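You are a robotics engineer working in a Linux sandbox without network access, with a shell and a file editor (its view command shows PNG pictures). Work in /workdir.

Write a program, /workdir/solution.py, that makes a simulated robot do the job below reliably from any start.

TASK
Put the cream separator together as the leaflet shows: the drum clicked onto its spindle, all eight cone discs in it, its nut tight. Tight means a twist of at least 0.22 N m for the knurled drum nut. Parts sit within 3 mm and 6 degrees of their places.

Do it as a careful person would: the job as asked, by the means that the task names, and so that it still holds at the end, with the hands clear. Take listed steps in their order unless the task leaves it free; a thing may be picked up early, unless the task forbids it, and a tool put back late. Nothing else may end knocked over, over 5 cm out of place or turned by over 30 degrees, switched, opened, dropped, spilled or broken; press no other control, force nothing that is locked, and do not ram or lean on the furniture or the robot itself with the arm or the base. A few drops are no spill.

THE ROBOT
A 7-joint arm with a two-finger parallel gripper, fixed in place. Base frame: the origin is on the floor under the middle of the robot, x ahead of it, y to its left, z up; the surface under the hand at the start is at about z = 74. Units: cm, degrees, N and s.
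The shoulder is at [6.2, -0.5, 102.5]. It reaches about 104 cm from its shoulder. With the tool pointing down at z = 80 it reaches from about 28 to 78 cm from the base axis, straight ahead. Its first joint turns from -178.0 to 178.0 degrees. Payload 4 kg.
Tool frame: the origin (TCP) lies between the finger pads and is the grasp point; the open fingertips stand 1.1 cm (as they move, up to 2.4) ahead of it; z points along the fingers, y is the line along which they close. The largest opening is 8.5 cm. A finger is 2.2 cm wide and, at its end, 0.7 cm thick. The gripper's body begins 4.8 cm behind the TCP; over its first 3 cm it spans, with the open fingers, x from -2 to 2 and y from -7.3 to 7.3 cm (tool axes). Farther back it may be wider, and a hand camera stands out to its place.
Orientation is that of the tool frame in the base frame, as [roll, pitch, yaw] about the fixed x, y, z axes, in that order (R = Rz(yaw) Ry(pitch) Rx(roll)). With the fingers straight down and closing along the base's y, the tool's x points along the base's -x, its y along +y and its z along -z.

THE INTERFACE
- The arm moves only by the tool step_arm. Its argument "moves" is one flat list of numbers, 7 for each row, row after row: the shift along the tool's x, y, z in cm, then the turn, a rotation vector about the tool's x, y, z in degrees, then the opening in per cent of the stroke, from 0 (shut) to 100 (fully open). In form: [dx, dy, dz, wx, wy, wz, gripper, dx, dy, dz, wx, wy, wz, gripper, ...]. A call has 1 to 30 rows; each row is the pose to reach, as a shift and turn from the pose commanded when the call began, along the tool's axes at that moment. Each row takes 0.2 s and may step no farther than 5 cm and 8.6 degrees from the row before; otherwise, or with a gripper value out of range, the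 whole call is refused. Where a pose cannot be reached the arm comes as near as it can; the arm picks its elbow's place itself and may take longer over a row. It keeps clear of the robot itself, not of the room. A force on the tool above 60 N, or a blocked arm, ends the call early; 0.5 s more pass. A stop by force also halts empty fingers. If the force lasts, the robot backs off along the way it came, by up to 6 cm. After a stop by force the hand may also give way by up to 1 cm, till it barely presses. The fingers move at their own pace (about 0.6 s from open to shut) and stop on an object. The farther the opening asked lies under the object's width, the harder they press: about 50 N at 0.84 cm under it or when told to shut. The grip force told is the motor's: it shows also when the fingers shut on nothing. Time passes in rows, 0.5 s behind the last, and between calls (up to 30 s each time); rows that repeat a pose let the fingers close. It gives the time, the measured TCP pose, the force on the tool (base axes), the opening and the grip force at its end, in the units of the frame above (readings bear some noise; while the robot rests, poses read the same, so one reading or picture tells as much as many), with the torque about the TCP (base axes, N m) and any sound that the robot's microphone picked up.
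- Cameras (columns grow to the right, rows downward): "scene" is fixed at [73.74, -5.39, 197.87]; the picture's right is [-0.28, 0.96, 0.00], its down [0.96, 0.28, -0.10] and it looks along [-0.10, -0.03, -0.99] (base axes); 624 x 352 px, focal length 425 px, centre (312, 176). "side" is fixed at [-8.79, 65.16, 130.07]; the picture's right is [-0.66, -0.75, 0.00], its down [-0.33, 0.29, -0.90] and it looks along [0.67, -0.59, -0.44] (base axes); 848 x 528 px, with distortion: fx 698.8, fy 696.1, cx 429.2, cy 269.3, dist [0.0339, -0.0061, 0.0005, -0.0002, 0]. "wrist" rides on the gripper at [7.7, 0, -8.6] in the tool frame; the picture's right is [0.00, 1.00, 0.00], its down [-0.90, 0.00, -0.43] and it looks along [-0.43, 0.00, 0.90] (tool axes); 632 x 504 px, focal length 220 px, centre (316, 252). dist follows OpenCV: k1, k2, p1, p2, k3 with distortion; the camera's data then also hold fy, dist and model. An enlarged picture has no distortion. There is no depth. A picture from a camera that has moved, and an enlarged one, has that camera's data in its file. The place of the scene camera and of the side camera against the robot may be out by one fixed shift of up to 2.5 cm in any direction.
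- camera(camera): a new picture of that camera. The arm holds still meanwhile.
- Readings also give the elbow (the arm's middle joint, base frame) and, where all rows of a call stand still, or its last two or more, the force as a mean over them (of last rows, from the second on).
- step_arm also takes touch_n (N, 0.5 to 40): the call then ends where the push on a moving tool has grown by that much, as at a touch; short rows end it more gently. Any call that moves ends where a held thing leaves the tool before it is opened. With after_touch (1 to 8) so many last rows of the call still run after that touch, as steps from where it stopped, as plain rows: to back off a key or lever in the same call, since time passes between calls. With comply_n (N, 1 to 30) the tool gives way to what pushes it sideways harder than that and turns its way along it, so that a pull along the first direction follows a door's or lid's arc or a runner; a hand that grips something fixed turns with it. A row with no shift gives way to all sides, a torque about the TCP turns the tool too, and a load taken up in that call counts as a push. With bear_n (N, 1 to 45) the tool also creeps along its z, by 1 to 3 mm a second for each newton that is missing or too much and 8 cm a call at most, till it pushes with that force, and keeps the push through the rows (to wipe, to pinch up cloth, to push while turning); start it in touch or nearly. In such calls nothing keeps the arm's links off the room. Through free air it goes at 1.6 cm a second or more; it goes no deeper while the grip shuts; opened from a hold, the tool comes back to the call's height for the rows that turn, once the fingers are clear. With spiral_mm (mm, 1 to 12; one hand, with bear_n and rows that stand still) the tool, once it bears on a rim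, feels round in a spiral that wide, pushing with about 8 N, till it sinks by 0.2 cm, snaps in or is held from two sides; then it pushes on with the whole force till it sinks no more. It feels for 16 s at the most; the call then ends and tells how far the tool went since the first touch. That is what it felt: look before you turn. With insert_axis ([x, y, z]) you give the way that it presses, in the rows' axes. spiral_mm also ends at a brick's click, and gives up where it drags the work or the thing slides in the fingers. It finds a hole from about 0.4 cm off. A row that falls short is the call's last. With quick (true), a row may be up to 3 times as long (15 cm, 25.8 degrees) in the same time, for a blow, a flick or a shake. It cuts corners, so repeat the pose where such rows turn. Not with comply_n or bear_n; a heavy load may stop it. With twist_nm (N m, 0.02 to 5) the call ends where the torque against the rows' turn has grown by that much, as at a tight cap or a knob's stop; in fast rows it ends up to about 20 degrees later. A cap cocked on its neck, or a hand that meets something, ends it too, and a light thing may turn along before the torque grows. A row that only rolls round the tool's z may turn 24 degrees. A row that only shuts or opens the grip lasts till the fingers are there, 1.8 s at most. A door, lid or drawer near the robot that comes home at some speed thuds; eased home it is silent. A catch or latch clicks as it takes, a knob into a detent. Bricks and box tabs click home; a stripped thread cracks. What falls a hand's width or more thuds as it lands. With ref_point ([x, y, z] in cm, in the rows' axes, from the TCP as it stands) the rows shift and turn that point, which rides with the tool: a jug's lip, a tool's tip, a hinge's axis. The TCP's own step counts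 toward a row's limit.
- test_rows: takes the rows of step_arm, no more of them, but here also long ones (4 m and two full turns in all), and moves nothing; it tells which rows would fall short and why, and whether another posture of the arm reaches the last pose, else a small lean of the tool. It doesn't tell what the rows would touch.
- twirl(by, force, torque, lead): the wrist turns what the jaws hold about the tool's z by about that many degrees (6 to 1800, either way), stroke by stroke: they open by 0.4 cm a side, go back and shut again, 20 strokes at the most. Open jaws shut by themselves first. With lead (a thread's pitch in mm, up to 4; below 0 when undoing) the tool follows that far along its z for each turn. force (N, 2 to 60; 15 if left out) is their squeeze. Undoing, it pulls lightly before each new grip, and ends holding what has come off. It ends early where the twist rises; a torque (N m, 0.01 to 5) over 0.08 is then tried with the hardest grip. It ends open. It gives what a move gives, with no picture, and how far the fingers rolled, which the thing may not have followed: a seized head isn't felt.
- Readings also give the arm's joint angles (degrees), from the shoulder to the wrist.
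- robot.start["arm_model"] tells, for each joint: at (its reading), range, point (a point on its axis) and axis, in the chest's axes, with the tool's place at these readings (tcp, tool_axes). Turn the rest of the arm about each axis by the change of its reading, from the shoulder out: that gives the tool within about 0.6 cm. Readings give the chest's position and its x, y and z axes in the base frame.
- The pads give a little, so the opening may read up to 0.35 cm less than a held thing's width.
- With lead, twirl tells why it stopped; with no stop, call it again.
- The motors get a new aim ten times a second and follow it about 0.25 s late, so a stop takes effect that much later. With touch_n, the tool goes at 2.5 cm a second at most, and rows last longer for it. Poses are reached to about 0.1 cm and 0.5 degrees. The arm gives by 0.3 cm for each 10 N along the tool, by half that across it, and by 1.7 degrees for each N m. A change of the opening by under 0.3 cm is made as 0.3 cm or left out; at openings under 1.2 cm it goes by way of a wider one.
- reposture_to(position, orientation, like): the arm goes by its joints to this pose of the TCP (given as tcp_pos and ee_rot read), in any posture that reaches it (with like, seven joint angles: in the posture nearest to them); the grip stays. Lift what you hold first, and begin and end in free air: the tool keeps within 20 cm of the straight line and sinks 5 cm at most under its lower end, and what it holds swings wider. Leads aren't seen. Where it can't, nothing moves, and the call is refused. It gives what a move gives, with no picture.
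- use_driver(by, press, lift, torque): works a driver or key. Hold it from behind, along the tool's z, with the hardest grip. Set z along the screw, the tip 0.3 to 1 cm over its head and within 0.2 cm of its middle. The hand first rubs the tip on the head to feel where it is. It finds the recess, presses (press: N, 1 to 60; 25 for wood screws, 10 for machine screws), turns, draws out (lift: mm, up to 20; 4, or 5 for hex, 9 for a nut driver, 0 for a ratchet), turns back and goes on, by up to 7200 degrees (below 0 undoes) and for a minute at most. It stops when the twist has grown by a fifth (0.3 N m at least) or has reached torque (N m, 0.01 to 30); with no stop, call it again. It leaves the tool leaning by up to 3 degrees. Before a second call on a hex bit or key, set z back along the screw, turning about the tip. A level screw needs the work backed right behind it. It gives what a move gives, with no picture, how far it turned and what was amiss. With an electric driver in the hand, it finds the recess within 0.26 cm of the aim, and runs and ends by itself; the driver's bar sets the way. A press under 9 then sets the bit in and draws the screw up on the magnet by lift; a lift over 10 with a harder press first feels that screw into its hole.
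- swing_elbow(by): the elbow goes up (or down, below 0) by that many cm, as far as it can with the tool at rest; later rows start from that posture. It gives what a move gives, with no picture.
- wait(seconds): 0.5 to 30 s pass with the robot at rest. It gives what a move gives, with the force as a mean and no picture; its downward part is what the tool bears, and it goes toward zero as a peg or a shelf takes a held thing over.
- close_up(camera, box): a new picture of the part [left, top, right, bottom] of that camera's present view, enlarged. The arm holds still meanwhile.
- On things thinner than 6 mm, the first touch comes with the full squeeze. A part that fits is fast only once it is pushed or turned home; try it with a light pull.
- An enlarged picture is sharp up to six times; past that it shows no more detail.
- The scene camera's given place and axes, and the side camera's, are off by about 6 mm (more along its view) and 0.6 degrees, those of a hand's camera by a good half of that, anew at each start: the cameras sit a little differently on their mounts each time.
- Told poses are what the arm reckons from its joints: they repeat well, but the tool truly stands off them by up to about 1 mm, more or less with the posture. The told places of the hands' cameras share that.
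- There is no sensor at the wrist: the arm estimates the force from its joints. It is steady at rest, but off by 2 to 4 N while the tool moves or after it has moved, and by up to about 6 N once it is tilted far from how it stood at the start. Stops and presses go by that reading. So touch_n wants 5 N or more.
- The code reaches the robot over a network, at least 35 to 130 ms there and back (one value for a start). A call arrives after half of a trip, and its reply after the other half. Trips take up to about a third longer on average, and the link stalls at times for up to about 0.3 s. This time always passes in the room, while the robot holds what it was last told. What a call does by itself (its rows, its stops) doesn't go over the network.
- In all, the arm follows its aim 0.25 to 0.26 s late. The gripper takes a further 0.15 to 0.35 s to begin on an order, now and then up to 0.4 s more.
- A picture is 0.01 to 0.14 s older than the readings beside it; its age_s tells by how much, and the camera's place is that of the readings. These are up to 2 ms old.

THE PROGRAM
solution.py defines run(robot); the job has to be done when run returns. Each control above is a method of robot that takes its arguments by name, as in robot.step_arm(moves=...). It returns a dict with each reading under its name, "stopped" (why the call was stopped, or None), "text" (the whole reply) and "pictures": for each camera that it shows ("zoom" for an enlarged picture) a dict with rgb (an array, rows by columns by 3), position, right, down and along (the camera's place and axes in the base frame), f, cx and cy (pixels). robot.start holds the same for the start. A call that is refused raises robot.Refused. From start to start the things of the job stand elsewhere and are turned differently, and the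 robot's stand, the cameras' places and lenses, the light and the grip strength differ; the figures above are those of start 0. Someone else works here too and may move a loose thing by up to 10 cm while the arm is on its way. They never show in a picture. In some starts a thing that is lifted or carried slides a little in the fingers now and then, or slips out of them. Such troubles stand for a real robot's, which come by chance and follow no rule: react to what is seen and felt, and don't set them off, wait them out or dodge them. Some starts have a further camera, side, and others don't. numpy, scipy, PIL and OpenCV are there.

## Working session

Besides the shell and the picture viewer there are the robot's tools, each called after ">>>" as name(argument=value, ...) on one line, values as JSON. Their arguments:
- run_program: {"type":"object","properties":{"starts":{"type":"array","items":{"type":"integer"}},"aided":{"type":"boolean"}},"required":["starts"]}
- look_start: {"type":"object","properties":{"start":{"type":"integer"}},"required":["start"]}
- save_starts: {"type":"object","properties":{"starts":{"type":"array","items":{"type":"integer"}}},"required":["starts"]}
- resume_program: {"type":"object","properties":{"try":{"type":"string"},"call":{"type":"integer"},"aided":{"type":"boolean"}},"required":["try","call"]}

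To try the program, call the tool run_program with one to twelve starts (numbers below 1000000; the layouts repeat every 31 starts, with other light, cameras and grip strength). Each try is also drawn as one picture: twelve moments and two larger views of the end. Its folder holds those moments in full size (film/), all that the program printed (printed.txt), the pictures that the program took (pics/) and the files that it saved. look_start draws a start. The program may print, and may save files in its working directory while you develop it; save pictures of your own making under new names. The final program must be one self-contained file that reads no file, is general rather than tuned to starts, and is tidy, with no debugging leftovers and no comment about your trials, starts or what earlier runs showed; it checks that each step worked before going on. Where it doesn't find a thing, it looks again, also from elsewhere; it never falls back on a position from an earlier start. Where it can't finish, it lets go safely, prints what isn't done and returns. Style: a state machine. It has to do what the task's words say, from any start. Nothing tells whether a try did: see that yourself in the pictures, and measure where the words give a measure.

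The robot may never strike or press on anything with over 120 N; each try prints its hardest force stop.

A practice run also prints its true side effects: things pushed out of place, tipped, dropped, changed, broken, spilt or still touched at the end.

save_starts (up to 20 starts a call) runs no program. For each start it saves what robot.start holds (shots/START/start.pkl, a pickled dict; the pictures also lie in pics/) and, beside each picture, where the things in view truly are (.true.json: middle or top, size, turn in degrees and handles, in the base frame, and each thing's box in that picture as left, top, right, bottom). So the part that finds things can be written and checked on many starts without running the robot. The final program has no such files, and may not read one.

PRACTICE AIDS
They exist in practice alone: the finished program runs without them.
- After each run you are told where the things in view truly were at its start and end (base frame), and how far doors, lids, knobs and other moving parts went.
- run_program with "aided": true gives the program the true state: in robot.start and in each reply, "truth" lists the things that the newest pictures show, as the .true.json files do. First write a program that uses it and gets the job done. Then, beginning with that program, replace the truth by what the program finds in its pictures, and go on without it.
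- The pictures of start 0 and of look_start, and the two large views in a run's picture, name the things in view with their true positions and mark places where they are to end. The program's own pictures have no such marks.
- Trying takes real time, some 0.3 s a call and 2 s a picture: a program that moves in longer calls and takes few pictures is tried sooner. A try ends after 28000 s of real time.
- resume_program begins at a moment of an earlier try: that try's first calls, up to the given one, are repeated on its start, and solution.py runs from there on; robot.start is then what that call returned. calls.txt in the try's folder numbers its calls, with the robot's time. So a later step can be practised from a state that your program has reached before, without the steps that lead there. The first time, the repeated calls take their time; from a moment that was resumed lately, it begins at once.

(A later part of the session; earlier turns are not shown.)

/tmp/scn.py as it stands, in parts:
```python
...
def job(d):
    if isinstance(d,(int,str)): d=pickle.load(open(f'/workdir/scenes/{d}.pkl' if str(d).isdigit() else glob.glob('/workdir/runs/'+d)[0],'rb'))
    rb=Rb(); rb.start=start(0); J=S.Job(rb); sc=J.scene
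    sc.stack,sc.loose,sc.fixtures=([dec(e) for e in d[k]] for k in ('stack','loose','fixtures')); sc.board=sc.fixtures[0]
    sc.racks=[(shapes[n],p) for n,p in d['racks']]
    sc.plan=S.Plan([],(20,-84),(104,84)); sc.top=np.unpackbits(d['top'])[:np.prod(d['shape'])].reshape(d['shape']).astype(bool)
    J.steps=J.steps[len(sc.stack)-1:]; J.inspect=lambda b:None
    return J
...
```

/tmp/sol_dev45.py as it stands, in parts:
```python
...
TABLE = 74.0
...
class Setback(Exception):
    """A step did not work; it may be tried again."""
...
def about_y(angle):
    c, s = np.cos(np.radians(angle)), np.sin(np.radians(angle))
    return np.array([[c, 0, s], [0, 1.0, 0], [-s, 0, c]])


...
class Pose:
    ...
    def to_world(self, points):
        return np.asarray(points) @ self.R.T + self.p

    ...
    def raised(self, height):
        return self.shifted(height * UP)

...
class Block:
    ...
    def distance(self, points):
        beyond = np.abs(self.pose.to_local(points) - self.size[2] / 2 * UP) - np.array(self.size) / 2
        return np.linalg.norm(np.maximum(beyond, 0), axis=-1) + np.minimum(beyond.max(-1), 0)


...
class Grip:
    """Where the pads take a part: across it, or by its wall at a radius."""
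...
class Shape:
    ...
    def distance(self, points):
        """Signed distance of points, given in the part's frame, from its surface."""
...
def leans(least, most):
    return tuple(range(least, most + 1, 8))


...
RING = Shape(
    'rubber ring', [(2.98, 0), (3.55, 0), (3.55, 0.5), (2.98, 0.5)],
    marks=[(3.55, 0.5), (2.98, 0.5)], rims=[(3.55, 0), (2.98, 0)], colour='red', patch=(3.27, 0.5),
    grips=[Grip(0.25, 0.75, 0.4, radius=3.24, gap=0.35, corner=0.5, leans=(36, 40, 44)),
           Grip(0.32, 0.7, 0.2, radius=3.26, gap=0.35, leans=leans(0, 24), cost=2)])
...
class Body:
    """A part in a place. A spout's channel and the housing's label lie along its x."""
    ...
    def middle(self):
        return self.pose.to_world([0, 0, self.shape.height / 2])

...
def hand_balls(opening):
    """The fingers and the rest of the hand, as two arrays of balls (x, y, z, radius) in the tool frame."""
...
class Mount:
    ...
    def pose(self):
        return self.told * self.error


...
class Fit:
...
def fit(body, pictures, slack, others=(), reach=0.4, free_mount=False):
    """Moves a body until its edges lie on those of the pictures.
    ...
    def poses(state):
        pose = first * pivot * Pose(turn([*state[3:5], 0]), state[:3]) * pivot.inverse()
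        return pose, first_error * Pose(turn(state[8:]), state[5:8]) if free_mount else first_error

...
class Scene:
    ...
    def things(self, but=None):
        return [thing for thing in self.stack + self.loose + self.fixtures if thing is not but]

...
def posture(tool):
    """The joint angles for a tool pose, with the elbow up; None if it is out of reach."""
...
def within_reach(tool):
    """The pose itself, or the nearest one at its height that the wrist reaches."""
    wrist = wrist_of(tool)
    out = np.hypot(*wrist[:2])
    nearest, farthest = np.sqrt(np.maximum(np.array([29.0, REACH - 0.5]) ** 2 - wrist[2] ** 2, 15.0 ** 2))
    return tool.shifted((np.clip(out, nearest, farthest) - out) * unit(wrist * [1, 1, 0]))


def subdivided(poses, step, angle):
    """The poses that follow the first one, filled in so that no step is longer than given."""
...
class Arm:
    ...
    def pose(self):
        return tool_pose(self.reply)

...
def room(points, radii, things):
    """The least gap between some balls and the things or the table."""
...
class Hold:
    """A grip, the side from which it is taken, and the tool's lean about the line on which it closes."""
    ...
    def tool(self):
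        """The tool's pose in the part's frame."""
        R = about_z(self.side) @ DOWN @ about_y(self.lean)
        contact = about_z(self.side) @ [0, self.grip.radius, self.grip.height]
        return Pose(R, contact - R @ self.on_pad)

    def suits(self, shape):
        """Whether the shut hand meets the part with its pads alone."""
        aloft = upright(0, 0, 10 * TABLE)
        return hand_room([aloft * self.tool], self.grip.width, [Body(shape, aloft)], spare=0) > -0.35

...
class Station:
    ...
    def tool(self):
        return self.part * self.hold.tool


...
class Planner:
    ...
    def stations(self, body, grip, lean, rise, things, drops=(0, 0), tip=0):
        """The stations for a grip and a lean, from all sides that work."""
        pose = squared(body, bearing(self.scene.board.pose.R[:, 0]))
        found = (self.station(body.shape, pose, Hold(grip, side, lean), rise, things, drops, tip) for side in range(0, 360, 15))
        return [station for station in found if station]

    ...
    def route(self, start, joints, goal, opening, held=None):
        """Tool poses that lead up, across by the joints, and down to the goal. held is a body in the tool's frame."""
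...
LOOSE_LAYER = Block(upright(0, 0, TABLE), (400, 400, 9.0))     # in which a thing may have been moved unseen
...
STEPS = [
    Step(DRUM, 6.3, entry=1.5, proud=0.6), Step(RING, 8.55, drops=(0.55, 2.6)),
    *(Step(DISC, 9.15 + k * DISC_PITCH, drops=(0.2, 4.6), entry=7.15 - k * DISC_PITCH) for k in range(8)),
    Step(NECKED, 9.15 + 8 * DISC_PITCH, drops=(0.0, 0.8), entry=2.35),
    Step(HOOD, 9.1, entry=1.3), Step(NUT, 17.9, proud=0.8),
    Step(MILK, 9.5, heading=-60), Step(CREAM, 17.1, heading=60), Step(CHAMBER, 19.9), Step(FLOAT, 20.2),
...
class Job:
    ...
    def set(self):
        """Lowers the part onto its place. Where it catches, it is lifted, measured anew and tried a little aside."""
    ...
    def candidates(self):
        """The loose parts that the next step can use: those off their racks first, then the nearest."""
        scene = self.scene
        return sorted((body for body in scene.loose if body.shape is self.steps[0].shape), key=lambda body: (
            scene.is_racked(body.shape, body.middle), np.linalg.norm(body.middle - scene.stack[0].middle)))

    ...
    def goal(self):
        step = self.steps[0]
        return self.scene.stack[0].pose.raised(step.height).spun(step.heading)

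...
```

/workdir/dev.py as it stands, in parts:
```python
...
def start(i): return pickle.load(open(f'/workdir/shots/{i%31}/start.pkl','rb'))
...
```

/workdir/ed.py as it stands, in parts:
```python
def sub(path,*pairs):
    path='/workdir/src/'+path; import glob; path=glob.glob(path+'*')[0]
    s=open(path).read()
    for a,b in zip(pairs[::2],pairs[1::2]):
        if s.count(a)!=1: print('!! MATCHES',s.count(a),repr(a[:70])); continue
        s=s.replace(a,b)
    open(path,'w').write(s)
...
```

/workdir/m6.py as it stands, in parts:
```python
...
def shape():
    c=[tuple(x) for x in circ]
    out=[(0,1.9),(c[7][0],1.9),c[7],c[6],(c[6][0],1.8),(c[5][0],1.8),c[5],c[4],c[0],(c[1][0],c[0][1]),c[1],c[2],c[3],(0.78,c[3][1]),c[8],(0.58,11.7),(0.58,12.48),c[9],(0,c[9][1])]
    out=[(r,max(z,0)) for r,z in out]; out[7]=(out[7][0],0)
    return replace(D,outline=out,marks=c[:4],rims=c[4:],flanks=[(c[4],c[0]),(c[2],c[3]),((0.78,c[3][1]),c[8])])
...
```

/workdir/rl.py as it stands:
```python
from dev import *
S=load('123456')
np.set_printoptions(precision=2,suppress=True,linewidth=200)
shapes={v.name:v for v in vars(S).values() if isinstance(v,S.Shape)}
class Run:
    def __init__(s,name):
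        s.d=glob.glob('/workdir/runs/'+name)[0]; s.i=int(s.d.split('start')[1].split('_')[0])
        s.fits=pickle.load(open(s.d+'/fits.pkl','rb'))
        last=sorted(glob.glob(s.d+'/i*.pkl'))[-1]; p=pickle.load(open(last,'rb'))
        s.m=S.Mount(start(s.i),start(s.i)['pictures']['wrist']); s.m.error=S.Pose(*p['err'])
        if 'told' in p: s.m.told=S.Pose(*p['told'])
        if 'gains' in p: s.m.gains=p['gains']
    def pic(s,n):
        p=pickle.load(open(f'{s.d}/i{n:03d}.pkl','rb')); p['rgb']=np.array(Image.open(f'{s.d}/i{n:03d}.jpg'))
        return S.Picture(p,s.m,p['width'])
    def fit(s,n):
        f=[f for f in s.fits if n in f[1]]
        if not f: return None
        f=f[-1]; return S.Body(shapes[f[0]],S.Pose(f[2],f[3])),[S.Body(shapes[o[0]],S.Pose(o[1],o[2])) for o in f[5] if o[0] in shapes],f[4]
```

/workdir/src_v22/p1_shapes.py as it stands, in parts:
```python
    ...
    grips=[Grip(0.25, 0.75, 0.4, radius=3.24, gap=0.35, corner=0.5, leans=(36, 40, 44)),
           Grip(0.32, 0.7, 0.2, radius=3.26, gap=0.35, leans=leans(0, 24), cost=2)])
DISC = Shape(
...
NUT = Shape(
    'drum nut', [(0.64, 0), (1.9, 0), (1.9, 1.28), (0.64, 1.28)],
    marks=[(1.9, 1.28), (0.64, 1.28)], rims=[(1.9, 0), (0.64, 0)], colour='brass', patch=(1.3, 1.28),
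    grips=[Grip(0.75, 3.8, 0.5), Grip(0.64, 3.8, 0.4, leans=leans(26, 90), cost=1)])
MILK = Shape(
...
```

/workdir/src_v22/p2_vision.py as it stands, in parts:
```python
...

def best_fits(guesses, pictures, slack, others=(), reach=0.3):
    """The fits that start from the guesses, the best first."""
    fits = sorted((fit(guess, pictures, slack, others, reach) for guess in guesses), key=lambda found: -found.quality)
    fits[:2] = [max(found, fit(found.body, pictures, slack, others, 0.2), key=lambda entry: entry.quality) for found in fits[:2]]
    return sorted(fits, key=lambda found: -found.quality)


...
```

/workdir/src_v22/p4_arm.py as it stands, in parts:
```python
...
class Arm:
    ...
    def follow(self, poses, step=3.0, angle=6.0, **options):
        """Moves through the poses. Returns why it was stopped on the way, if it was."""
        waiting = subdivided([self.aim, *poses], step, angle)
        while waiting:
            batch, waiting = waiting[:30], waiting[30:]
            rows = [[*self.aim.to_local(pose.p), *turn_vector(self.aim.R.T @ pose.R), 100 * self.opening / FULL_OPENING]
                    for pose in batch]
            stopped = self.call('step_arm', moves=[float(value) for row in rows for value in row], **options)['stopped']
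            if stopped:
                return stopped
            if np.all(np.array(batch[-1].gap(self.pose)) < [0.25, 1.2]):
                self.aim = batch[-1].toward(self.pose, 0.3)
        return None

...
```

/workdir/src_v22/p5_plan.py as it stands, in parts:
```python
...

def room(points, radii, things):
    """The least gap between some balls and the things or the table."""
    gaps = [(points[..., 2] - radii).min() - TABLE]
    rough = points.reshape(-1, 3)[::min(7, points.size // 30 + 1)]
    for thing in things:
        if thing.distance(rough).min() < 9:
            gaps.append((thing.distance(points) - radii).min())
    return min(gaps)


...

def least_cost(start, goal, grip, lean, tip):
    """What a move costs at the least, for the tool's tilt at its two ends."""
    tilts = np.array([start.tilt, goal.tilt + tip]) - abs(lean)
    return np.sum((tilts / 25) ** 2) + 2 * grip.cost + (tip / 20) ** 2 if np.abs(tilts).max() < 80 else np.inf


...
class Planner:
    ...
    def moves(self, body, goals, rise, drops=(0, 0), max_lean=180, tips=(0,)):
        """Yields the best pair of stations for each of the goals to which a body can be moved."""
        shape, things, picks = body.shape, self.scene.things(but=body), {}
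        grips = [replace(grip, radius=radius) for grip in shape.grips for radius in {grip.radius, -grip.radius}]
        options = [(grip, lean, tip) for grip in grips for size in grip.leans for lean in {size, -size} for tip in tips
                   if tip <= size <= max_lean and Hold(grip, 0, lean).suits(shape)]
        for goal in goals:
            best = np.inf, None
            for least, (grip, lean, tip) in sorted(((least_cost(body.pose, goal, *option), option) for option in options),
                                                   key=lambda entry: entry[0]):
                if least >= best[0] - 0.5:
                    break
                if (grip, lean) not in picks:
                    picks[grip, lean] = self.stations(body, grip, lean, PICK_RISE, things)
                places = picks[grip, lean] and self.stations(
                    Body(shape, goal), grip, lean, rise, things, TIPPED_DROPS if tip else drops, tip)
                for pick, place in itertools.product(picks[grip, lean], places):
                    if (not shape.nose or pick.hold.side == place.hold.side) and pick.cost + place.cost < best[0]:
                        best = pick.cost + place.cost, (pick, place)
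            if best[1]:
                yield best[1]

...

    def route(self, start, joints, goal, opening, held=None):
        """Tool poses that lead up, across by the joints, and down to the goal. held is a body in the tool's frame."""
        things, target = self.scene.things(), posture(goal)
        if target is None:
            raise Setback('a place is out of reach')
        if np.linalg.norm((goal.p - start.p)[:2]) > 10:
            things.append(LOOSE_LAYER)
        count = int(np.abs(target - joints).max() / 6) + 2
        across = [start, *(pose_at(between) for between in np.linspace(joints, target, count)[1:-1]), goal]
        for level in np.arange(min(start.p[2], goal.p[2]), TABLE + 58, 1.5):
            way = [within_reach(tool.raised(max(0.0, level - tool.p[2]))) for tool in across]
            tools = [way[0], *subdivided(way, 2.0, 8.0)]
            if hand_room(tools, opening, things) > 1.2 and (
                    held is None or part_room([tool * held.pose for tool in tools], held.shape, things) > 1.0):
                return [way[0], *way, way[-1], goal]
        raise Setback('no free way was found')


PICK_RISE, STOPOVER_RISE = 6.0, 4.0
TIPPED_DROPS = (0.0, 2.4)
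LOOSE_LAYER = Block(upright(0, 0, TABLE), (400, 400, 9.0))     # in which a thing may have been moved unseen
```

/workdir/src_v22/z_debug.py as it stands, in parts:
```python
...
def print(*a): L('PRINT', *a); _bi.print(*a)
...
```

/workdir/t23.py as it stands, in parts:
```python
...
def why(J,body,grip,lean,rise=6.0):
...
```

View /workdir/v/a.png

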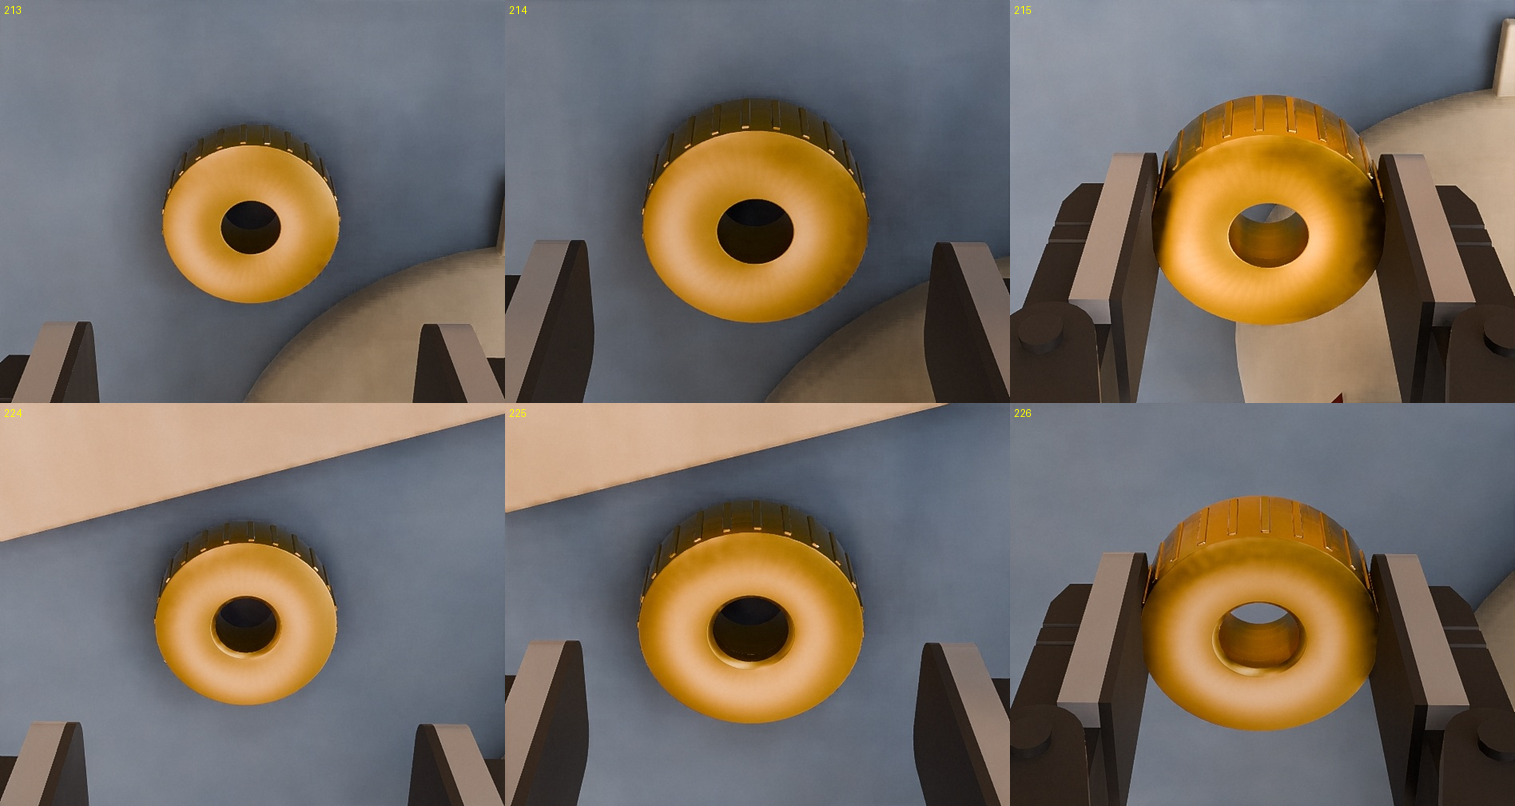

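```bash
cd /workdir; ls runs | tr '\n' ' '; echo; for r in runs/0{1,2}*_start*; do [ -f $r/log.txt ] || continue; grep -q "^SAB = dict" $r/solution.py && continue; grep -H -B4 -E "^PRINT.*(not in the fingers|left the|slipp|sit right in the f)" $r/log.txt | cut -c1-230 | sed 's/^runs.//' | grep -E "PRINT|STOP| c[0-9]+ t" | tail -4; done 2>/dev/null | head -120
```

```text
002_start0 004_start0 005_start0 006_start0 006_start1 007_start10 007_start11 007_start12 007_start13 007_start2 007_start3 007_start4 007_start5 007_start6 007_start7 007_start8 007_start9 008_start0 008_start8 009_start8 010_start8 011_start8 012_start14 012_start2 012_start8 013_start0 013_start14 013_start2 014_start0 014_start14 014_start2 015_start2 016_start14 016_start2 016_start8 017_start14 018_start15 018_start16 018_start17 018_start18 018_start19 018_start20 019_start15 019_start20 019_start21 019_start22 019_start23 019_start24 019_start25 019_start26 020_start15 020_start20 020_start21 020_start25 021_start0 021_start1 021_start3 021_start4 022_start10 022_start11 022_start7 022_start9 023_start27 023_start28 023_start29 023_start30 023_start41 023_start44 024_start34 024_start35 024_start36 024_start37 
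013_start14/log.txt-  c91 t190 step_2 {'bear_n': 8, 'spiral_mm': 4, 'insert_axis': [0.3681245526846779, 0.014604294292916348, 0.9296617816705772]} p[59.06 11.85 17.26] e[ 0.17  0.18 -0.59] 0.4 F[-2  0 -1] w5.06/7 q[  3  46   
013_start14/log.txt-STOP stopped in row 1: the held thing left the tool; the commanded pose is now the measured one [0.27, -0.23, -0.17]
013_start14/log.txt-  c92 t191 step_3  p[59.1  11.87 17.58] e[ 0.04  0.02 -1.18] 0.1 F[-1  0 -1] w4.96/0 q[  3  46   2  65 -20  82 -51] stopped in row 1: the held thing left the tool; the commanded pose is now the measured on
013_start14/log.txt:PRINT set: the arm was stopped: stopped in row 1: the held thing left the tool; the commanded pose is now the measured one
014_start0/log.txt:PRINT set: the drum base does not sit right in the fingers
016_start14/log.txt-  c486 t1090 step_6 {'touch_n': 9} p[ 55.95 -38.89   7.94] e[-0.03 -0.03  0.04] 0.4 F[-1 -1 -1] w2.08/0 q[-45  57 -17  58  16  66 -10] 
016_start14/log.txt-  c487 t1090 step_1  p[ 55.94 -38.88   7.92] e[-0.04 -0.02  0.02] 0.4 F[-1 -1 -1] w2.08/0 q[-45  57 -17  58  16  66 -10] 
016_start14/log.txt-  c488 t1092 step_2  p[ 55.92 -38.86   7.91] e[-0.05  0.01  0.  ] 0.2 F[-1  0 -1] w0.45/35 q[-45  57 -17  58  16  66 -11] mean force: [-1.27, -0.63, -0.53]
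016_start14/log.txt:PRINT grasp: the milk tank is not in the fingers
016_start2/log.txt-  c535 t1152 step_6 {'touch_n': 9} p[ 61.69 -22.73   7.9 ] e[ 0.07  0.02 -0.05] 0.3 F[ 0 -1 -3] w2.07/0 q[-31  53 -19  68  18  61 -14] 
016_start2/log.txt-  c536 t1153 step_1  p[ 61.69 -22.74   7.91] e[ 0.07  0.01 -0.04] 0.3 F[ 0 -1 -2] w2.07/0 q[-31  53 -19  68  18  61 -14] 
016_start2/log.txt-  c537 t1155 step_2  p[ 61.59 -22.69   7.93] e[-0.05  0.06 -0.01] 0.2 F[ 0  0 -1] w0.48/37 q[-31  53 -19  68  18  61 -14] mean force: [0.23, -0.7, -2.38]
016_start2/log.txt:PRINT grasp: the milk tank is not in the fingers
016_start8/log.txt-  c486 t1110 step_6 {'touch_n': 9} p[ 49.13 -48.44   7.84] e[ 0.06  0.02 -0.03] 0.5 F[-1  0  2] w2.07/0 q[-54  59 -15  54  14  69 -13] 
016_start8/log.txt-  c487 t1111 step_1  p[ 49.08 -48.5    7.91] e[ 0.01 -0.04  0.04] 0.2 F[-1  0  2] w2.07/0 q[-54  59 -16  54  14  69 -12] 
016_start8/log.txt-  c488 t1112 step_2  p[ 49.09 -48.48   7.93] e[ 0.02 -0.01  0.05] 0.1 F[0 1 1] w0.48/46 q[-54  59 -16  54  14  69 -12] mean force: [-0.38, 1.05, 1.75]
016_start8/log.txt:PRINT grasp: the milk tank is not in the fingers
018_start19/log.txt-STOP stopped in row 12: the held thing left the tool; the commanded pose is now the measured one [-0.05, -0.12, 0.1]
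018_start19/log.txt-  c441 t982 step_30  p[ 71.1  -40.57  24.71] e[ 13.21 -26.56  -0.05] 42.8 F[ 1 -1  2] w0.00/39 q[-35  55 -18  35  22  71 -20] heard: thud | stopped in row 12: the held thing left the tool; the commanded po
018_start19/log.txt:PRINT carry: the arm was stopped: stopped in row 12: the held thing left the tool; the commanded pose is now the measured one
019_start15/log.txt-STOP stopped in row 21: the held thing left the tool; the commanded pose is now the measured one [-0.33, -0.03, 0.08]
019_start15/log.txt-  c282 t515 step_27  p[62.49 18.86 23.28] e[ 4.21 11.71  1.19] 12.3 F[-1  2  0] w4.52/0 q[ 31  38  25  70 -19  69  11] heard: thud | stopped in row 21: the held thing left the tool; the commanded pose is n
019_start15/log.txt:PRINT carry: the arm was stopped: stopped in row 21: the held thing left the tool; the commanded pose is now the measured one
019_start20/log.txt-STOP stopped in row 14: the held thing left the tool; the commanded pose is now the measured one [-0.12, 0.17, 0.08]
019_start20/log.txt-  c340 t695 step_29  p[60.48 32.67 23.25] e[ 1.97 30.54  1.16] 33.5 F[1 0 1] w4.51/0 q[ 22  53 -29  42  23  90  -8] heard: thud | stopped in row 14: the held thing left the tool; the commanded pose is now 
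019_start20/log.txt:PRINT carry: the arm was stopped: stopped in row 14: the held thing left the tool; the commanded pose is now the measured one
019_start21/log.txt-STOP stopped in row 16: the held thing left the tool; the commanded pose is now the measured one [0.15, 0.26, 0.06]
019_start21/log.txt-  c204 t387 step_20  p[51.71  8.72 23.24] e[3.57 6.56 1.2 ] 7.1 F[1 0 0] w4.55/0 q[25 20 19 98 -9 56  9] heard: thud | stopped in row 16: the held thing left the tool; the commanded pose is now the measure
019_start21/log.txt:PRINT carry: the arm was stopped: stopped in row 16: the held thing left the tool; the commanded pose is now the measured one
020_start20/log.txt-  c395 t861 step_2  p[ 66.55 -22.4    9.25] e[ 0.01 -0.01  0.08] 0.2 F[1 0 4] w1.11/46 q[-22  57  -3  54   3  69  34] mean force: [0.66, 0.11, 2.68]
020_start20/log.txt-STOP stopped in row 5: the held thing left the tool; the commanded pose is now the measured one [-0.14, 0.03, -0.04]
020_start20/log.txt-  c396 t863 step_5  p[ 66.52 -22.39  15.14] e[-0.02  0.01 -0.01] 0.2 F[0 1 0] w0.00/37 q[-22  54  -3  50   3  76  34] stopped in row 5: the held thing left the tool; the commanded pose is now the measured 
020_start20/log.txt:PRINT grasp: the arm was stopped: stopped in row 5: the held thing left the tool; the commanded pose is now the measured one
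020_start25/log.txt-STOP stopped in row 17: the held thing left the tool; the commanded pose is now the measured one [-0.17, -0.14, -0.17]
020_start25/log.txt-  c354 t686 step_22  p[60.26  4.29 23.44] e[-3.12  7.05  0.47] 5.6 F[0 2 0] w2.81/0 q[ -9  39 -28  68  18  78 -12] heard: thud | stopped in row 17: the held thing left the tool; the commanded pose is now t
020_start25/log.txt:PRINT carry: the arm was stopped: stopped in row 17: the held thing left the tool; the commanded pose is now the measured one
023_start30/log.txt-STOP stopped in row 10: the held thing left the tool; the commanded pose is now the measured one [0.03, 0.24, 0.21]
023_start30/log.txt-  c90 t201 step_30  p[63.08 43.16 21.89] e[ 5.76 27.83 -0.61] 76.8 F[ 1  0 -1] w0.00/28 q[ 13  54 -38  54  10  60  46] stopped in row 10: the held thing left the tool; the commanded pose is now the measure
023_start30/log.txt:PRINT carry: the arm was stopped: stopped in row 10: the held thing left the tool; the commanded pose is now the measured one
```

```bash
cd /workdir; cat ed.py t22.py t26.py; ls runs/024_start36/scene* runs/024_start37/scene* | tr '\n' ' '; cat > t30.py <<'E'
from t23 import *
for name in ('024_start36/scene_c2[789]*','024_start37/scene_c1[6789]*'):
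    f=sorted(glob.glob('runs/'+name))[0][5:]
    J=job(f); J.steps=S.STEPS[1:]; b=J.candidates()[0]; print(f,b.pose.p,b.pose.tilt, [ (o.shape.name,np.round(o.distance(b.middle[None])[0],1)) for o in J.scene.things(but=b) if isinstance(o,S.Body) and o.distance(b.middle[None])[0]<9], J.scene.board.distance(b.middle[None]))
    for g in S.RING.grips:
        for r in (1,-1):
            gg=S.replace(g,radius=g.radius*r)
            for l in g.leans:
                for sg in (1,-1):
                    print(g.cost,r,l*sg,S.Hold(gg,0,l*sg).suits(S.RING),len(J.planner.stations(b,gg,l*sg,6,J.scene.things(but=b))), why(J,b,gg,l*sg)[::8])
E
python3 t30.py
```

```text
def sub(path,*pairs):
    path='/workdir/src/'+path; import glob; path=glob.glob(path+'*')[0]
    s=open(path).read()
    for a,b in zip(pairs[::2],pairs[1::2]):
        if s.count(a)!=1: print('!! MATCHES',s.count(a),repr(a[:70])); continue
        s=s.replace(a,b)
    open(path,'w').write(s)
def between(path,a,b,new):
    path='/workdir/src/'+path; import glob; path=glob.glob(path+'*')[0]
    s=open(path).read(); i=s.index(a); j=s.index(b,i+1) if b else len(s); open(path,'w').write(s[:i]+new+s[j:])
from scn import *
import sys,time
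def desc(m):
    if not m: return None
    a,b=m; return 'h%.1f lean %d side %d tilt %.0f>%.0f(%.0f) at %s tool %.0f>%.0f cost %.1f %.1f drop %.1f'%(a.hold.grip.height,a.hold.lean,a.hold.side,a.part.tilt,b.part.tilt,b.rest.tilt,b.rest.p,180-a.tool.tilt,180-b.tool.tilt,a.cost,b.cost,b.drop)
def chain(J,part):
    for k in range(4):
        t=time.process_time(); m=J.final_move(part); fin=m is not None; m=m or J.preparing_move(part)
        print('  ','final' if fin else 'prep',desc(m),'%.0fs'%(time.process_time()-t),flush=True)
        if fin or not m: return fin
        part.pose=m[1].rest
if __name__=='__main__':
  for name,shape,h in (('022_start10/scene_c383*',S.PLUG,None),('022_start11/scene_c503*',S.PLUG,None),('022_start11/scene_c079*',S.MILK,None)):
    J=job(name); J.steps=[s for s in S.STEPS if s.shape is shape]
    if shape is S.PLUG: J.steps=[S.replace(J.steps[0],height=J.scene.stack[-1].pose.p[2]+.3-J.scene.stack[0].pose.p[2])]
    part=J.candidates()[0]; print(name,part.pose.p,part.pose.tilt,[ (s.name,round(s.toppling),s.lying) for s in (S.PLUG,S.MILK,S.CREAM,S.CHAMBER,S.TANK,S.DRUM)]); chain(J,part)
"""planner coverage on random resting poses: t26.py N names..."""
from t22 import *
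import sys
rng=np.random.default_rng(int(sys.argv[2])); N=int(sys.argv[1])
for name in sys.argv[3:]:
  shape=[s for n,s in shapes.items() if n.endswith(name)][0]
  for rest in shape.rests()[1:]:
    ok=0
    for k in range(N):
        lay=int(rng.choice([int(f[7:-4]) for f in sorted(glob.glob('scenes/*.pkl'))])); J=job(lay); sc=J.scene; H=sc.stack[0]
        i=[s.shape for s in S.STEPS].index(shape)
        for s in S.STEPS[:i]:
            sc.loose.remove([b for b in sc.loose if b.shape is s.shape][0]); sc.stack.append(S.Body(s.shape,H.pose.raised(s.height).spun(s.heading)))
        J.steps=S.STEPS[i:]; b=J.candidates()[0]; home=b.middle.copy()
        while 1:
            p=(home+(H.pose.p-home)*rng.uniform())[:2]+rng.normal(0,7,2)
            pose=S.upright(0,0,sc.floor(np.r_[p,74]),rng.uniform(0,360))*rest
            if shape.nose and rest.tilt<170: pose=pose.spun(rng.uniform(-115,115))
            pose=pose.shifted([*(p-S.Body(shape,pose).middle[:2]),0]); pts=pose.to_world(shape.surface(.8))
            if sc.plan.at(sc.top,p) and min(t.distance(pts).min() for t in sc.things(but=b))>-.03: break
        b.pose=pose; t=time.process_time(); steps=[]
        for _ in range(5):
            m=J.final_move(b)
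            if m: steps.append('F'); ok+=1; break
            m=J.preparing_move(b); part=b
            if not m: part,m=J.planner.clearing(b,lambda x:J.final_move(x) or J.preparing_move(x))
            if not m: steps.append('X'); break
            part.pose=m[1].rest; steps.append('%s%.0f'%('' if part is b else 'c',m[1].rest.tilt))
        print('%s(%.0fs%s)'%('>'.join(steps),time.process_time()-t,' L%d %s'%(lay,p.round()) if steps[-1]!='F' else ''),end=' ',flush=True)
    print('\n==',shape.name,'tilt %.0f'%rest.tilt,ok,'/',N)
runs/024_start36/scene_c024.pkl runs/024_start36/scene_c028.pkl runs/024_start36/scene_c050.pkl runs/024_start36/scene_c080.pkl runs/024_start36/scene_c084.pkl runs/024_start36/scene_c1032.pkl runs/024_start36/scene_c105.pkl runs/024_start36/scene_c1085.pkl runs/024_start36/scene_c110.pkl runs/024_start36/scene_c188.pkl runs/024_start36/scene_c192.pkl runs/024_start36/scene_c214.pkl runs/024_start36/scene_c239.pkl runs/024_start36/scene_c270.pkl runs/024_start36/scene_c274.pkl runs/024_start36/scene_c290.pkl runs/024_start36/scene_c294.pkl runs/024_start36/scene_c307.pkl runs/024_start36/scene_c311.pkl runs/024_start36/scene_c324.pkl runs/024_start36/scene_c328.pkl runs/024_start36/scene_c343.pkl runs/024_start36/scene_c347.pkl runs/024_start36/scene_c360.pkl runs/024_start36/scene_c364.pkl runs/024_start36/scene_c379.pkl runs/024_start36/scene_c410.pkl runs/024_start36/scene_c414.pkl runs/024_start36/scene_c442.pkl runs/024_start36/scene_c465.pkl runs/024_start36/scene_c494.pkl runs/024_start36/scene_c499.pkl runs/024_start36/scene_c528.pkl runs/024_start36/scene_c550.pkl runs/024_start36/scene_c580.pkl runs/024_start36/scene_c584.pkl runs/024_start36/scene_c611.pkl runs/024_start36/scene_c634.pkl runs/024_start36/scene_c663.pkl runs/024_start36/scene_c667.pkl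 runs/024_start36/scene_c689.pkl runs/024_start36/scene_c715.pkl runs/024_start36/scene_c737.pkl runs/024_start36/scene_c768.pkl runs/024_start36/scene_c772.pkl runs/024_start36/scene_c794.pkl runs/024_start36/scene_c825.pkl runs/024_start36/scene_c877.pkl runs/024_start36/scene_c926.pkl runs/024_start36/scene_c976.pkl runs/024_start37/scene_c024.pkl runs/024_start37/scene_c028.pkl runs/024_start37/scene_c052.pkl runs/024_start37/scene_c083.pkl runs/024_start37/scene_c087.pkl runs/024_start37/scene_c1009.pkl runs/024_start37/scene_c1035.pkl runs/024_start37/scene_c1061.pkl runs/024_start37/scene_c1087.pkl runs/024_start37/scene_c110.pkl runs/024_start37/scene_c1113.pkl runs/024_start37/scene_c134.pkl runs/024_start37/scene_c163.pkl runs/024_start37/scene_c167.pkl runs/024_start37/scene_c183.pkl runs/024_start37/scene_c187.pkl runs/024_start37/scene_c200.pkl runs/024_start37/scene_c204.pkl runs/024_start37/scene_c217.pkl runs/024_start37/scene_c221.pkl runs/024_start37/scene_c237.pkl runs/024_start37/scene_c241.pkl runs/024_start37/scene_c254.pkl runs/024_start37/scene_c258.pkl runs/024_start37/scene_c272.pkl runs/024_start37/scene_c302.pkl runs/024_start37/scene_c310.pkl runs/024_start37/scene_c330.pkl runs/024_start37/scene_c338.pkl runs/024_start37/scene_c363.pkl runs/024_start37/scene_c371.pkl runs/024_start37/scene_c390.pkl runs/024_start37/scene_c406.pkl runs/024_start37/scene_c431.pkl runs/024_start37/scene_c439.pkl runs/024_start37/scene_c458.pkl runs/024_start37/scene_c466.pkl runs/024_start37/scene_c493.pkl runs/024_start37/scene_c505.pkl runs/024_start37/scene_c517.pkl runs/024_start37/scene_c543.pkl runs/024_start37/scene_c555.pkl runs/024_start37/scene_c567.pkl runs/024_start37/scene_c602.pkl runs/024_start37/scene_c614.pkl runs/024_start37/scene_c627.pkl runs/024_start37/scene_c639.pkl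 runs/024_start37/scene_c673.pkl runs/024_start37/scene_c685.pkl runs/024_start37/scene_c697.pkl runs/024_start37/scene_c725.pkl runs/024_start37/scene_c737.pkl runs/024_start37/scene_c750.pkl runs/024_start37/scene_c762.pkl runs/024_start37/scene_c770.pkl runs/024_start37/scene_c791.pkl runs/024_start37/scene_c803.pkl runs/024_start37/scene_c815.pkl runs/024_start37/scene_c843.pkl runs/024_start37/scene_c855.pkl runs/024_start37/scene_c868.pkl runs/024_start37/scene_c899.pkl runs/024_start37/scene_c903.pkl runs/024_start37/scene_c925.pkl runs/024_start37/scene_c954.pkl runs/024_start37/scene_c958.pkl runs/024_start37/scene_c982.pkl 024_start36/scene_c270.pkl [73.45 43.79 74.  ] 0.0 [] [10.85]
0.0 1 36 True 0 [(0, 'reach'), (120, 'reach'), (240, 'fa20.2', 'hand -0.29 -0.29', 'own -0.29')]
0.0 1 -36 True 0 [(0, 'fa20.2', 'hand -0.63 -0.63', 'own -0.29'), (120, 'reach'), (240, 'reach')]
0.0 1 40 True 0 [(0, 'reach'), (120, 'reach'), (240, 'fa18.8', 'hand -0.30 -0.30', 'own -0.30')]
0.0 1 -40 True 0 [(0, 'fa18.8', 'hand -0.85 -0.85', 'own -0.30'), (120, 'reach'), (240, 'reach')]
0.0 1 44 True 0 [(0, 'reach'), (120, 'reach'), (240, 'fa17.3', 'hand -0.31 -0.31', 'own -0.31')]
0.0 1 -44 True 0 [(0, 'fa17.3', 'hand -1.59 -1.59', 'own -0.31'), (120, 'reach'), (240, 'reach')]
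0.0 -1 36 True 0 [(0, 'reach'), (120, 'reach'), (240, 'fa20.2', 'hand -0.29 -0.29', 'own -0.29')]
0.0 -1 -36 True 0 [(0, 'fa20.2', 'hand -0.29 -0.29', 'own -0.29'), (120, 'reach'), (240, 'reach')]
0.0 -1 40 True 0 [(0, 'reach'), (120, 'reach'), (240, 'fa18.8', 'hand -0.30 -0.30', 'own -0.30')]
0.0 -1 -40 True 0 [(0, 'fa18.8', 'hand -0.30 -0.30', 'own -0.30'), (120, 'reach'), (240, 'reach')]
0.0 -1 44 True 0 [(0, 'reach'), (120, 'reach'), (240, 'fa17.3', 'hand -0.31 -0.31', 'own -0.31')]
0.0 -1 -44 True 0 [(0, 'fa17.3', 'hand -0.96 -0.96', 'own -0.31'), (120, 'reach'), (240, 'reach')]
2 1 0 True 0 [(0, 'reach'), (120, 'reach'), (240, 'reach')]
2 1 0 True 0 [(0, 'reach'), (120, 'reach'), (240, 'reach')]
2 1 8 True 0 [(0, 'reach'), (120, 'reach'), (240, 'reach')]
2 1 -8 True 0 [(0, 'reach'), (120, 'reach'), (240, 'reach')]
2 1 16 True 0 [(0, 'reach'), (120, 'reach'), (240, 'reach')]
2 1 -16 True 0 [(0, 'reach'), (120, 'reach'), (240, 'reach')]
2 1 24 True 0 [(0, 'reach'), (120, 'reach'), (240, 'fa23.6', 'hand -0.20 -0.20', 'own -0.20')]
2 1 -24 True 0 [(0, 'reach'), (120, 'reach'), (240, 'reach')]
2 -1 0 True 0 [(0, 'reach'), (120, 'reach'), (240, 'reach')]
2 -1 0 True 0 [(0, 'reach'), (120, 'reach'), (240, 'reach')]
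2 -1 8 True 0 [(0, 'reach'), (120, 'reach'), (240, 'reach')]
2 -1 -8 True 0 [(0, 'reach'), (120, 'reach'), (240, 'reach')]
2 -1 16 True 0 [(0, 'reach'), (120, 'reach'), (240, 'fa25.2', 'hand -0.09 -0.09', 'own -0.09')]
2 -1 -16 True 0 [(0, 'fa25.2', 'hand -0.09 -0.09', 'own -0.09'), (120, 'reach'), (240, 'reach')]
2 -1 24 True 0 [(0, 'reach'), (120, 'reach'), (240, 'fa23.6', 'hand -0.20 -0.20', 'own -0.20')]
2 -1 -24 True 0 [(0, 'fa23.6', 'hand -0.20 -0.20', 'own -0.20'), (120, 'reach'), (240, 'reach')]
024_start37/scene_c163.pkl [73.3  44.77 74.  ] 0.0 [] [11.84]
0.0 1 36 True 0 [(0, 'reach'), (120, 'reach'), (240, 'fa20.2', 'hand -1.14 -0.91', 'own -0.29')]
0.0 1 -36 True 0 [(0, 'fa20.2', 'hand -0.43 -0.43', 'own -0.29'), (120, 'reach'), (240, 'reach')]
0.0 1 40 True 0 [(0, 'reach'), (120, 'reach'), (240, 'fa18.8', 'hand -1.11 -0.87', 'own -0.30')]
0.0 1 -40 True 0 [(0, 'fa18.8', 'hand -0.77 -0.77', 'own -0.30'), (120, 'reach'), (240, 'reach')]
0.0 1 44 True 0 [(0, 'reach'), (120, 'reach'), (240, 'fa17.3', 'hand -1.08 -0.85', 'own -0.31')]
0.0 1 -44 True 0 [(0, 'fa17.3', 'hand -1.56 -1.56', 'own -0.31'), (120, 'reach'), (240, 'reach')]
0.0 -1 36 True 0 [(0, 'reach'), (120, 'reach'), (240, 'fa20.2', 'hand -0.29 -0.29', 'own -0.29')]
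0.0 -1 -36 True 0 [(0, 'fa20.2', 'hand -0.29 -0.29', 'own -0.29'), (120, 'reach'), (240, 'reach')]
0.0 -1 40 True 0 [(0, 'reach'), (120, 'reach'), (240, 'fa18.8', 'hand -0.30 -0.30', 'own -0.30')]
0.0 -1 -40 True 0 [(0, 'fa18.8', 'hand -0.30 -0.30', 'own -0.30'), (120, 'reach'), (240, 'reach')]
0.0 -1 44 True 0 [(0, 'reach'), (120, 'reach'), (240, 'fa17.3', 'hand -0.31 -0.31', 'own -0.31')]
0.0 -1 -44 True 0 [(0, 'fa17.3', 'hand -0.86 -0.86', 'own -0.31'), (120, 'reach'), (240, 'reach')]
2 1 0 True 0 [(0, 'reach'), (120, 'reach'), (240, 'reach')]
2 1 0 True 0 [(0, 'reach'), (120, 'reach'), (240, 'reach')]
2 1 8 True 0 [(0, 'reach'), (120, 'reach'), (240, 'reach')]
2 1 -8 True 0 [(0, 'reach'), (120, 'reach'), (240, 'reach')]
2 1 16 True 0 [(0, 'reach'), (120, 'reach'), (240, 'reach')]
2 1 -16 True 0 [(0, 'reach'), (120, 'reach'), (240, 'reach')]
2 1 24 True 0 [(0, 'reach'), (120, 'reach'), (240, 'fa23.6', 'hand -1.09 -0.82', 'own -0.20')]
2 1 -24 True 0 [(0, 'reach'), (120, 'reach'), (240, 'reach')]
2 -1 0 True 0 [(0, 'reach'), (120, 'reach'), (240, 'reach')]
2 -1 0 True 0 [(0, 'reach'), (120, 'reach'), (240, 'reach')]
2 -1 8 True 0 [(0, 'reach'), (120, 'reach'), (240, 'reach')]
2 -1 -8 True 0 [(0, 'reach'), (120, 'reach'), (240, 'reach')]
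2 -1 16 True 0 [(0, 'reach'), (120, 'reach'), (240, 'reach')]
2 -1 -16 True 0 [(0, 'reach'), (120, 'reach'), (240, 'reach')]
2 -1 24 True 0 [(0, 'reach'), (120, 'reach'), (240, 'fa23.6', 'hand -0.20 -0.20', 'own -0.20')]
2 -1 -24 True 0 [(0, 'fa23.6', 'hand -0.20 -0.20', 'own -0.20'), (120, 'reach'), (240, 'reach')]
```

```bash
cd /workdir; cat > e1.py <<'E'
from ed import *
sub('p4', '''        waiting = subdivided([self.aim, *poses], step, angle)
        while waiting:
            batch, waiting = waiting[:30], waiting[30:]
''','''        waiting = list(poses)
        while waiting:
            waiting = subdivided([self.aim, *waiting], step, angle)
            batch, waiting = waiting[:30], waiting[30:]
''')
between('p5','def room(','def least_cost','''def room(points, radii, things, axis=None):
    """The least gap between some balls and the things or the table."""
    gaps = points[..., 2] - TABLE
    rough = points.reshape(-1, 3)[::min(7, points.size // 30 + 1)]
    for thing in things:
        if thing.distance(rough).min() < 9:
            gaps = np.minimum(gaps, thing.distance(points))
    return (gaps - radii).min(axis)


def hand_room(tools, opening, things, spare=0.25, axis=None):
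    """The least gap round the hand at these poses. All but its fingers need some room to spare."""
    fingers, rest = hand_balls(round(opening, 1))
    balls = np.concatenate([fingers, rest + [0, 0, 0, spare]])
    return room(np.stack([tool.to_world(balls[:, :3]) for tool in tools]), balls[:, 3], things, axis)


''')
between('p5','    def route(','\n\nPICK_RISE','''    def route(self, start, joints, goal, opening, held=None):
        """Tool poses that lead to the goal by the joints, and over all things. A held body is carried no higher than needed."""
        things, target = self.scene.things(), posture(goal)
        if target is None:
            raise Setback('a place is out of reach')
        if np.linalg.norm((goal.p - start.p)[:2]) > 10:
            things.append(LOOSE_LAYER)
        between = np.linspace(joints, target, int(np.abs(target - joints).max() / 6) + 2)[1:-1]
        across = [start, *subdivided([start, *map(pose_at, between), goal], 3.0, 6.0)]
        places = np.array([tool.p for tool in across])
        along = np.r_[0, np.cumsum(np.linalg.norm(np.diff(places[:, :2], axis=0), axis=1))]
        ramps = np.maximum(0, np.abs(along - along[:, None]) - 3.1)
        least = np.maximum(places[:, 2], min(start.p[2], goal.p[2]))
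        if held:
            least[1:-1] = least.min()
        while least.max() < TABLE + 58:
            levels = (least - ramps).max(1)
            way = [within_reach(tool.raised(level - tool.p[2])) for tool, level in zip(across, levels)]
            blocked = hand_room(way, opening, things, axis=1) < 1.2
            if held:
                blocked |= room(np.stack([(tool * held.pose).to_world(held.shape.skin) for tool in way]), 0, things, 1) < 1.0
            if not blocked.any():
                return [way[0], *way, way[-1], goal]
            least[blocked] = levels[blocked] + 1.5
        raise Setback('no free way was found')
''')
sub('p1','''           Grip(0.32, 0.7, 0.2, radius=3.26, gap=0.35, leans=leans(0, 24), cost=2)])''',
'''           Grip(0.32, 0.7, 0.2, radius=3.26, gap=0.35, leans=leans(0, 24), cost=2),
           Grip(0.32, 0.7, 0.15, radius=3.26, gap=0.35, corner=0.75, leans=leans(16, 48), cost=3)])''',
"""    'drum nut', [(0.64, 0), (1.9, 0), (1.9, 1.28), (0.64, 1.28)],
    marks=[(1.9, 1.28), (0.64, 1.28)], rims=[(1.9, 0), (0.64, 0)], colour='brass', patch=(1.3, 1.28),
    grips=[Grip(0.75, 3.8, 0.5), Grip(0.64, 3.8, 0.4, leans=leans(26, 90), cost=1)])""",
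"""    'drum nut', [(0.75, 0), (1.9, 0), (1.9, 1.28), (0.64, 1.28), (0.64, 0.11)],
    marks=[(1.9, 1.28), (0.64, 1.28)], rims=[(1.9, 0), (0.75, 0)], colour='brass', patch=(1.3, 1.28),
    grips=[Grip(0.75, 3.8, 0.5), Grip(0.64, 3.8, 0.4, leans=leans(26, 90), cost=1),
           Grip(0.7, 3.8, 0.4, corner=0.55, leans=leans(34, 58), cost=1),
           Grip(0.58, 3.8, 0.4, corner=-0.55, leans=leans(122, 146), cost=1)])""")
sub('p2','''% 8




def best_fits''','''% 8


def best_fits''')
E
python3 e1.py; grep -n part_room src/*.py *.py; cat > t31.py <<'E'
from scn import *
flip=S.Pose(S.about_y(180),1.28*S.UP)
import sys
for name in ['024_start35']+sorted(os.path.basename(d) for d in glob.glob('runs/0[12][0389]_*')):
    try: R=Run(name)
    except Exception: continue
    out=[]; seen=set()
    for f in R.fits:
        if f[0]!='drum nut' or len(f[1])>2 or tuple(f[1]) in seen or f[4]<.7: continue
        seen.add(tuple(f[1]))
        b=S.Body(S.NUT,S.Pose(f[2],f[3])); ps=[R.pic(n) for n in f[1]]; oth=[S.Body(shapes[o[0]],S.Pose(o[1],o[2])) for o in f[5] if o[0] in shapes]
        a=S.fit(b,ps,(.3,.3,.3,3,3),oth,.1); c=S.fit(S.Body(S.NUT,b.pose*flip),ps,(.3,.3,.3,3,3),oth,.1)
        out.append('%s%+.2f'%(str(f[1][-1])+':' if name=='024_start35' else '',c.quality-a.quality))
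    if out: print(name,*out)
E
sed -i '1a import os' t31.py; python3 t31.py
```

```text
solution.py:1326:def part_room(poses, shape, things):
solution.py:1534:                    held is None or part_room([tool * held.pose for tool in tools], held.shape, things) > 1.0):
solution_keep.py:1096:def part_room(poses, shape, things):
solution_keep.py:1253:                    held is None or part_room([tool * held.pose for tool in tools], held.shape, things) > 1.0):
024_start35 213:-0.14 214:-0.14 214:-0.12 215:-0.19 222:+0.02 224:+0.05 225:+0.07 225:+0.09 226:+0.10 227:+0.12 244:-0.01 246:+0.00 248:-0.02 249:+0.00 249:+0.02 266:+0.02
010_start8 -0.15 -0.14 -0.17 -0.15 -0.12
018_start16 -0.15 -0.17 -0.16 -0.18 -0.12
018_start17 -0.15 -0.15 -0.16 -0.17 -0.16 -0.18 -0.18 -0.15 -0.16 -0.09
018_start18 -0.15 -0.14 -0.19 -0.18 -0.14
018_start19 -0.19 -0.19 -0.20 -0.17 -0.14
019_start22 -0.17 -0.16 -0.16 -0.16 -0.14
019_start23 -0.16 -0.16 -0.15 -0.18 -0.17
019_start24 -0.16 -0.17 -0.17 -0.17 -0.15
019_start26 -0.14 -0.17 -0.14 -0.17 -0.17 -0.09
020_start15 -0.15 -0.15 -0.15 -0.16 -0.13
020_start20 -0.15 -0.16 -0.15 -0.16 -0.13
020_start21 -0.18 -0.17 -0.16 -0.16 -0.12
020_start25 -0.20 -0.19 -0.16 +0.00 +0.01 +0.02 +0.01
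023_start27 -0.17 -0.16 -0.16 -0.18 -0.19 -0.16
023_start28 -0.15 -0.15 -0.14 -0.16 -0.16 -0.11
023_start29 -0.15 -0.15 -0.16 -0.16 -0.16 -0.12
023_start30 -0.14 -0.16 -0.15 -0.18 -0.15 -0.11
023_start41 -0.17 -0.16 -0.13 -0.17 -0.17 -0.12
023_start44 -0.18 -0.18 -0.16 -0.16 -0.14 -0.10
```

```bash
cd /workdir; cat runs/020_start25/printed.txt | cut -c1-200; grep -E "drum nut|twirl|STOP" runs/020_start25/log.txt | cut -c1-200 | tail -32; python3 - <<'E'
from rl import *
R=Run('020_start25'); print([f[1] for f in R.fits if f[0]=='drum nut'])
E
```

```text
approach: the drum hood is not where it should be
carry: the arm was stopped: stopped in row 17: the held thing left the tool; the commanded pose is now the measured one
plan: no hold was found for the drum nut
plan: no hold was found for the drum nut
plan: no hold was found for the drum nut
plan: no hold was found for the drum nut
not done: drum nut, milk spout, cream spout, float chamber, float, milk tank, plug
PLAN drum nut (c371)
PRINT plan: no hold was found for the drum nut
RECOVER drum nut (c371)
SURVEY drum nut (c373)
  fit drum nut i[110, 111, 112, 113, 114, 115] sup 0.88 q0.63 n569 p[50.26  7.22  0.2 ] rel[-13.07  10.11   0.09] moved[0.06 0.02 0.2 ] tilt 0.1
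  mount [ 0.02 -0.06  0.69] [-0.05  0.   -0.18] housing [63.33 -2.89 74.11] label 180 [('milk tank', [65.0, -56.0], 0), ('milk spout', [81.0, -6.0], 0), ('cream spout', [85.0, -34.0], 0), ('float cham
CHOOSE drum nut (c386)
  fit drum nut i[116, 117] sup 0.97 q0.64 n191 p[50.25  7.15  0.17] rel[-13.08  10.04   0.06] moved[-0.01 -0.07  0.17] tilt 0.1
  fit drum nut i[116, 117] sup 0.97 q0.64 n191 p[50.25  7.15  0.17] rel[-13.08  10.04   0.06] moved[-0.01 -0.07  0.17] tilt 0.1
PLAN drum nut (c390)
PRINT plan: no hold was found for the drum nut
RECOVER drum nut (c390)
SURVEY drum nut (c392)
  fit drum nut i[118, 119, 120, 121] sup 0.84 q0.59 n386 p[50.23  7.18  0.19] rel[-13.1   10.07   0.08] moved[ 0.03 -0.02  0.19] tilt 0.0
  mount [ 0.02 -0.06  0.69] [-0.05  0.   -0.18] housing [63.33 -2.89 74.11] label 180 [('milk tank', [65.0, -56.0], 0), ('milk spout', [81.0, -6.0], 0), ('cream spout', [85.0, -34.0], 0), ('float cham
CHOOSE drum nut (c402)
  fit drum nut i[122, 123] sup 0.94 q0.60 n190 p[50.26  7.16  0.15] rel[-13.07  10.05   0.04] moved[ 0.03 -0.03  0.15] tilt 0.1
  fit drum nut i[122, 123] sup 0.94 q0.60 n190 p[50.26  7.16  0.15] rel[-13.07  10.05   0.04] moved[ 0.03 -0.03  0.15] tilt 0.1
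PLAN drum nut (c406)
PRINT plan: no hold was found for the drum nut
RECOVER drum nut (c406)
SURVEY drum nut (c408)
  fit drum nut i[124, 125, 126, 127, 128] sup 0.85 q0.61 n481 p[50.26  7.19  0.2 ] rel[-13.07  10.09   0.09] moved[ 0.06 -0.01  0.2 ] tilt 0.1
  mount [ 0.02 -0.06  0.69] [-0.05  0.   -0.18] housing [63.33 -2.89 74.11] label 180 [('milk tank', [65.0, -56.0], 0), ('milk spout', [81.0, -6.0], 0), ('cream spout', [85.0, -34.0], 0), ('float cham
CHOOSE drum nut (c420)
  fit drum nut i[129, 130] sup 0.94 q0.63 n190 p[50.25  7.15  0.13] rel[-13.08  10.05   0.02] moved[-0.01 -0.04  0.13] tilt 0.2
  fit drum nut i[129, 130] sup 0.94 q0.63 n190 p[50.25  7.15  0.13] rel[-13.08  10.05   0.02] moved[-0.01 -0.04  0.13] tilt 0.2
PLAN drum nut (c424)
PRINT plan: no hold was found for the drum nut
RECOVER drum nut (c424)
FINISH drum nut (c426)
PRINT not done: drum nut, milk spout, cream spout, float chamber, float, milk tank, plug
[[1, 2, 3, 4], [86, 87, 88, 89, 90], [100], [100, 101], [102], [103, 104, 105, 106, 107], [108, 109], [108, 109], [110, 111, 112, 113, 114, 115], [116, 117], [116, 117], [118, 119, 120, 121], [122, 123], [122, 123], [124, 125, 126, 127, 128], [129, 130], [129, 130]]
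```

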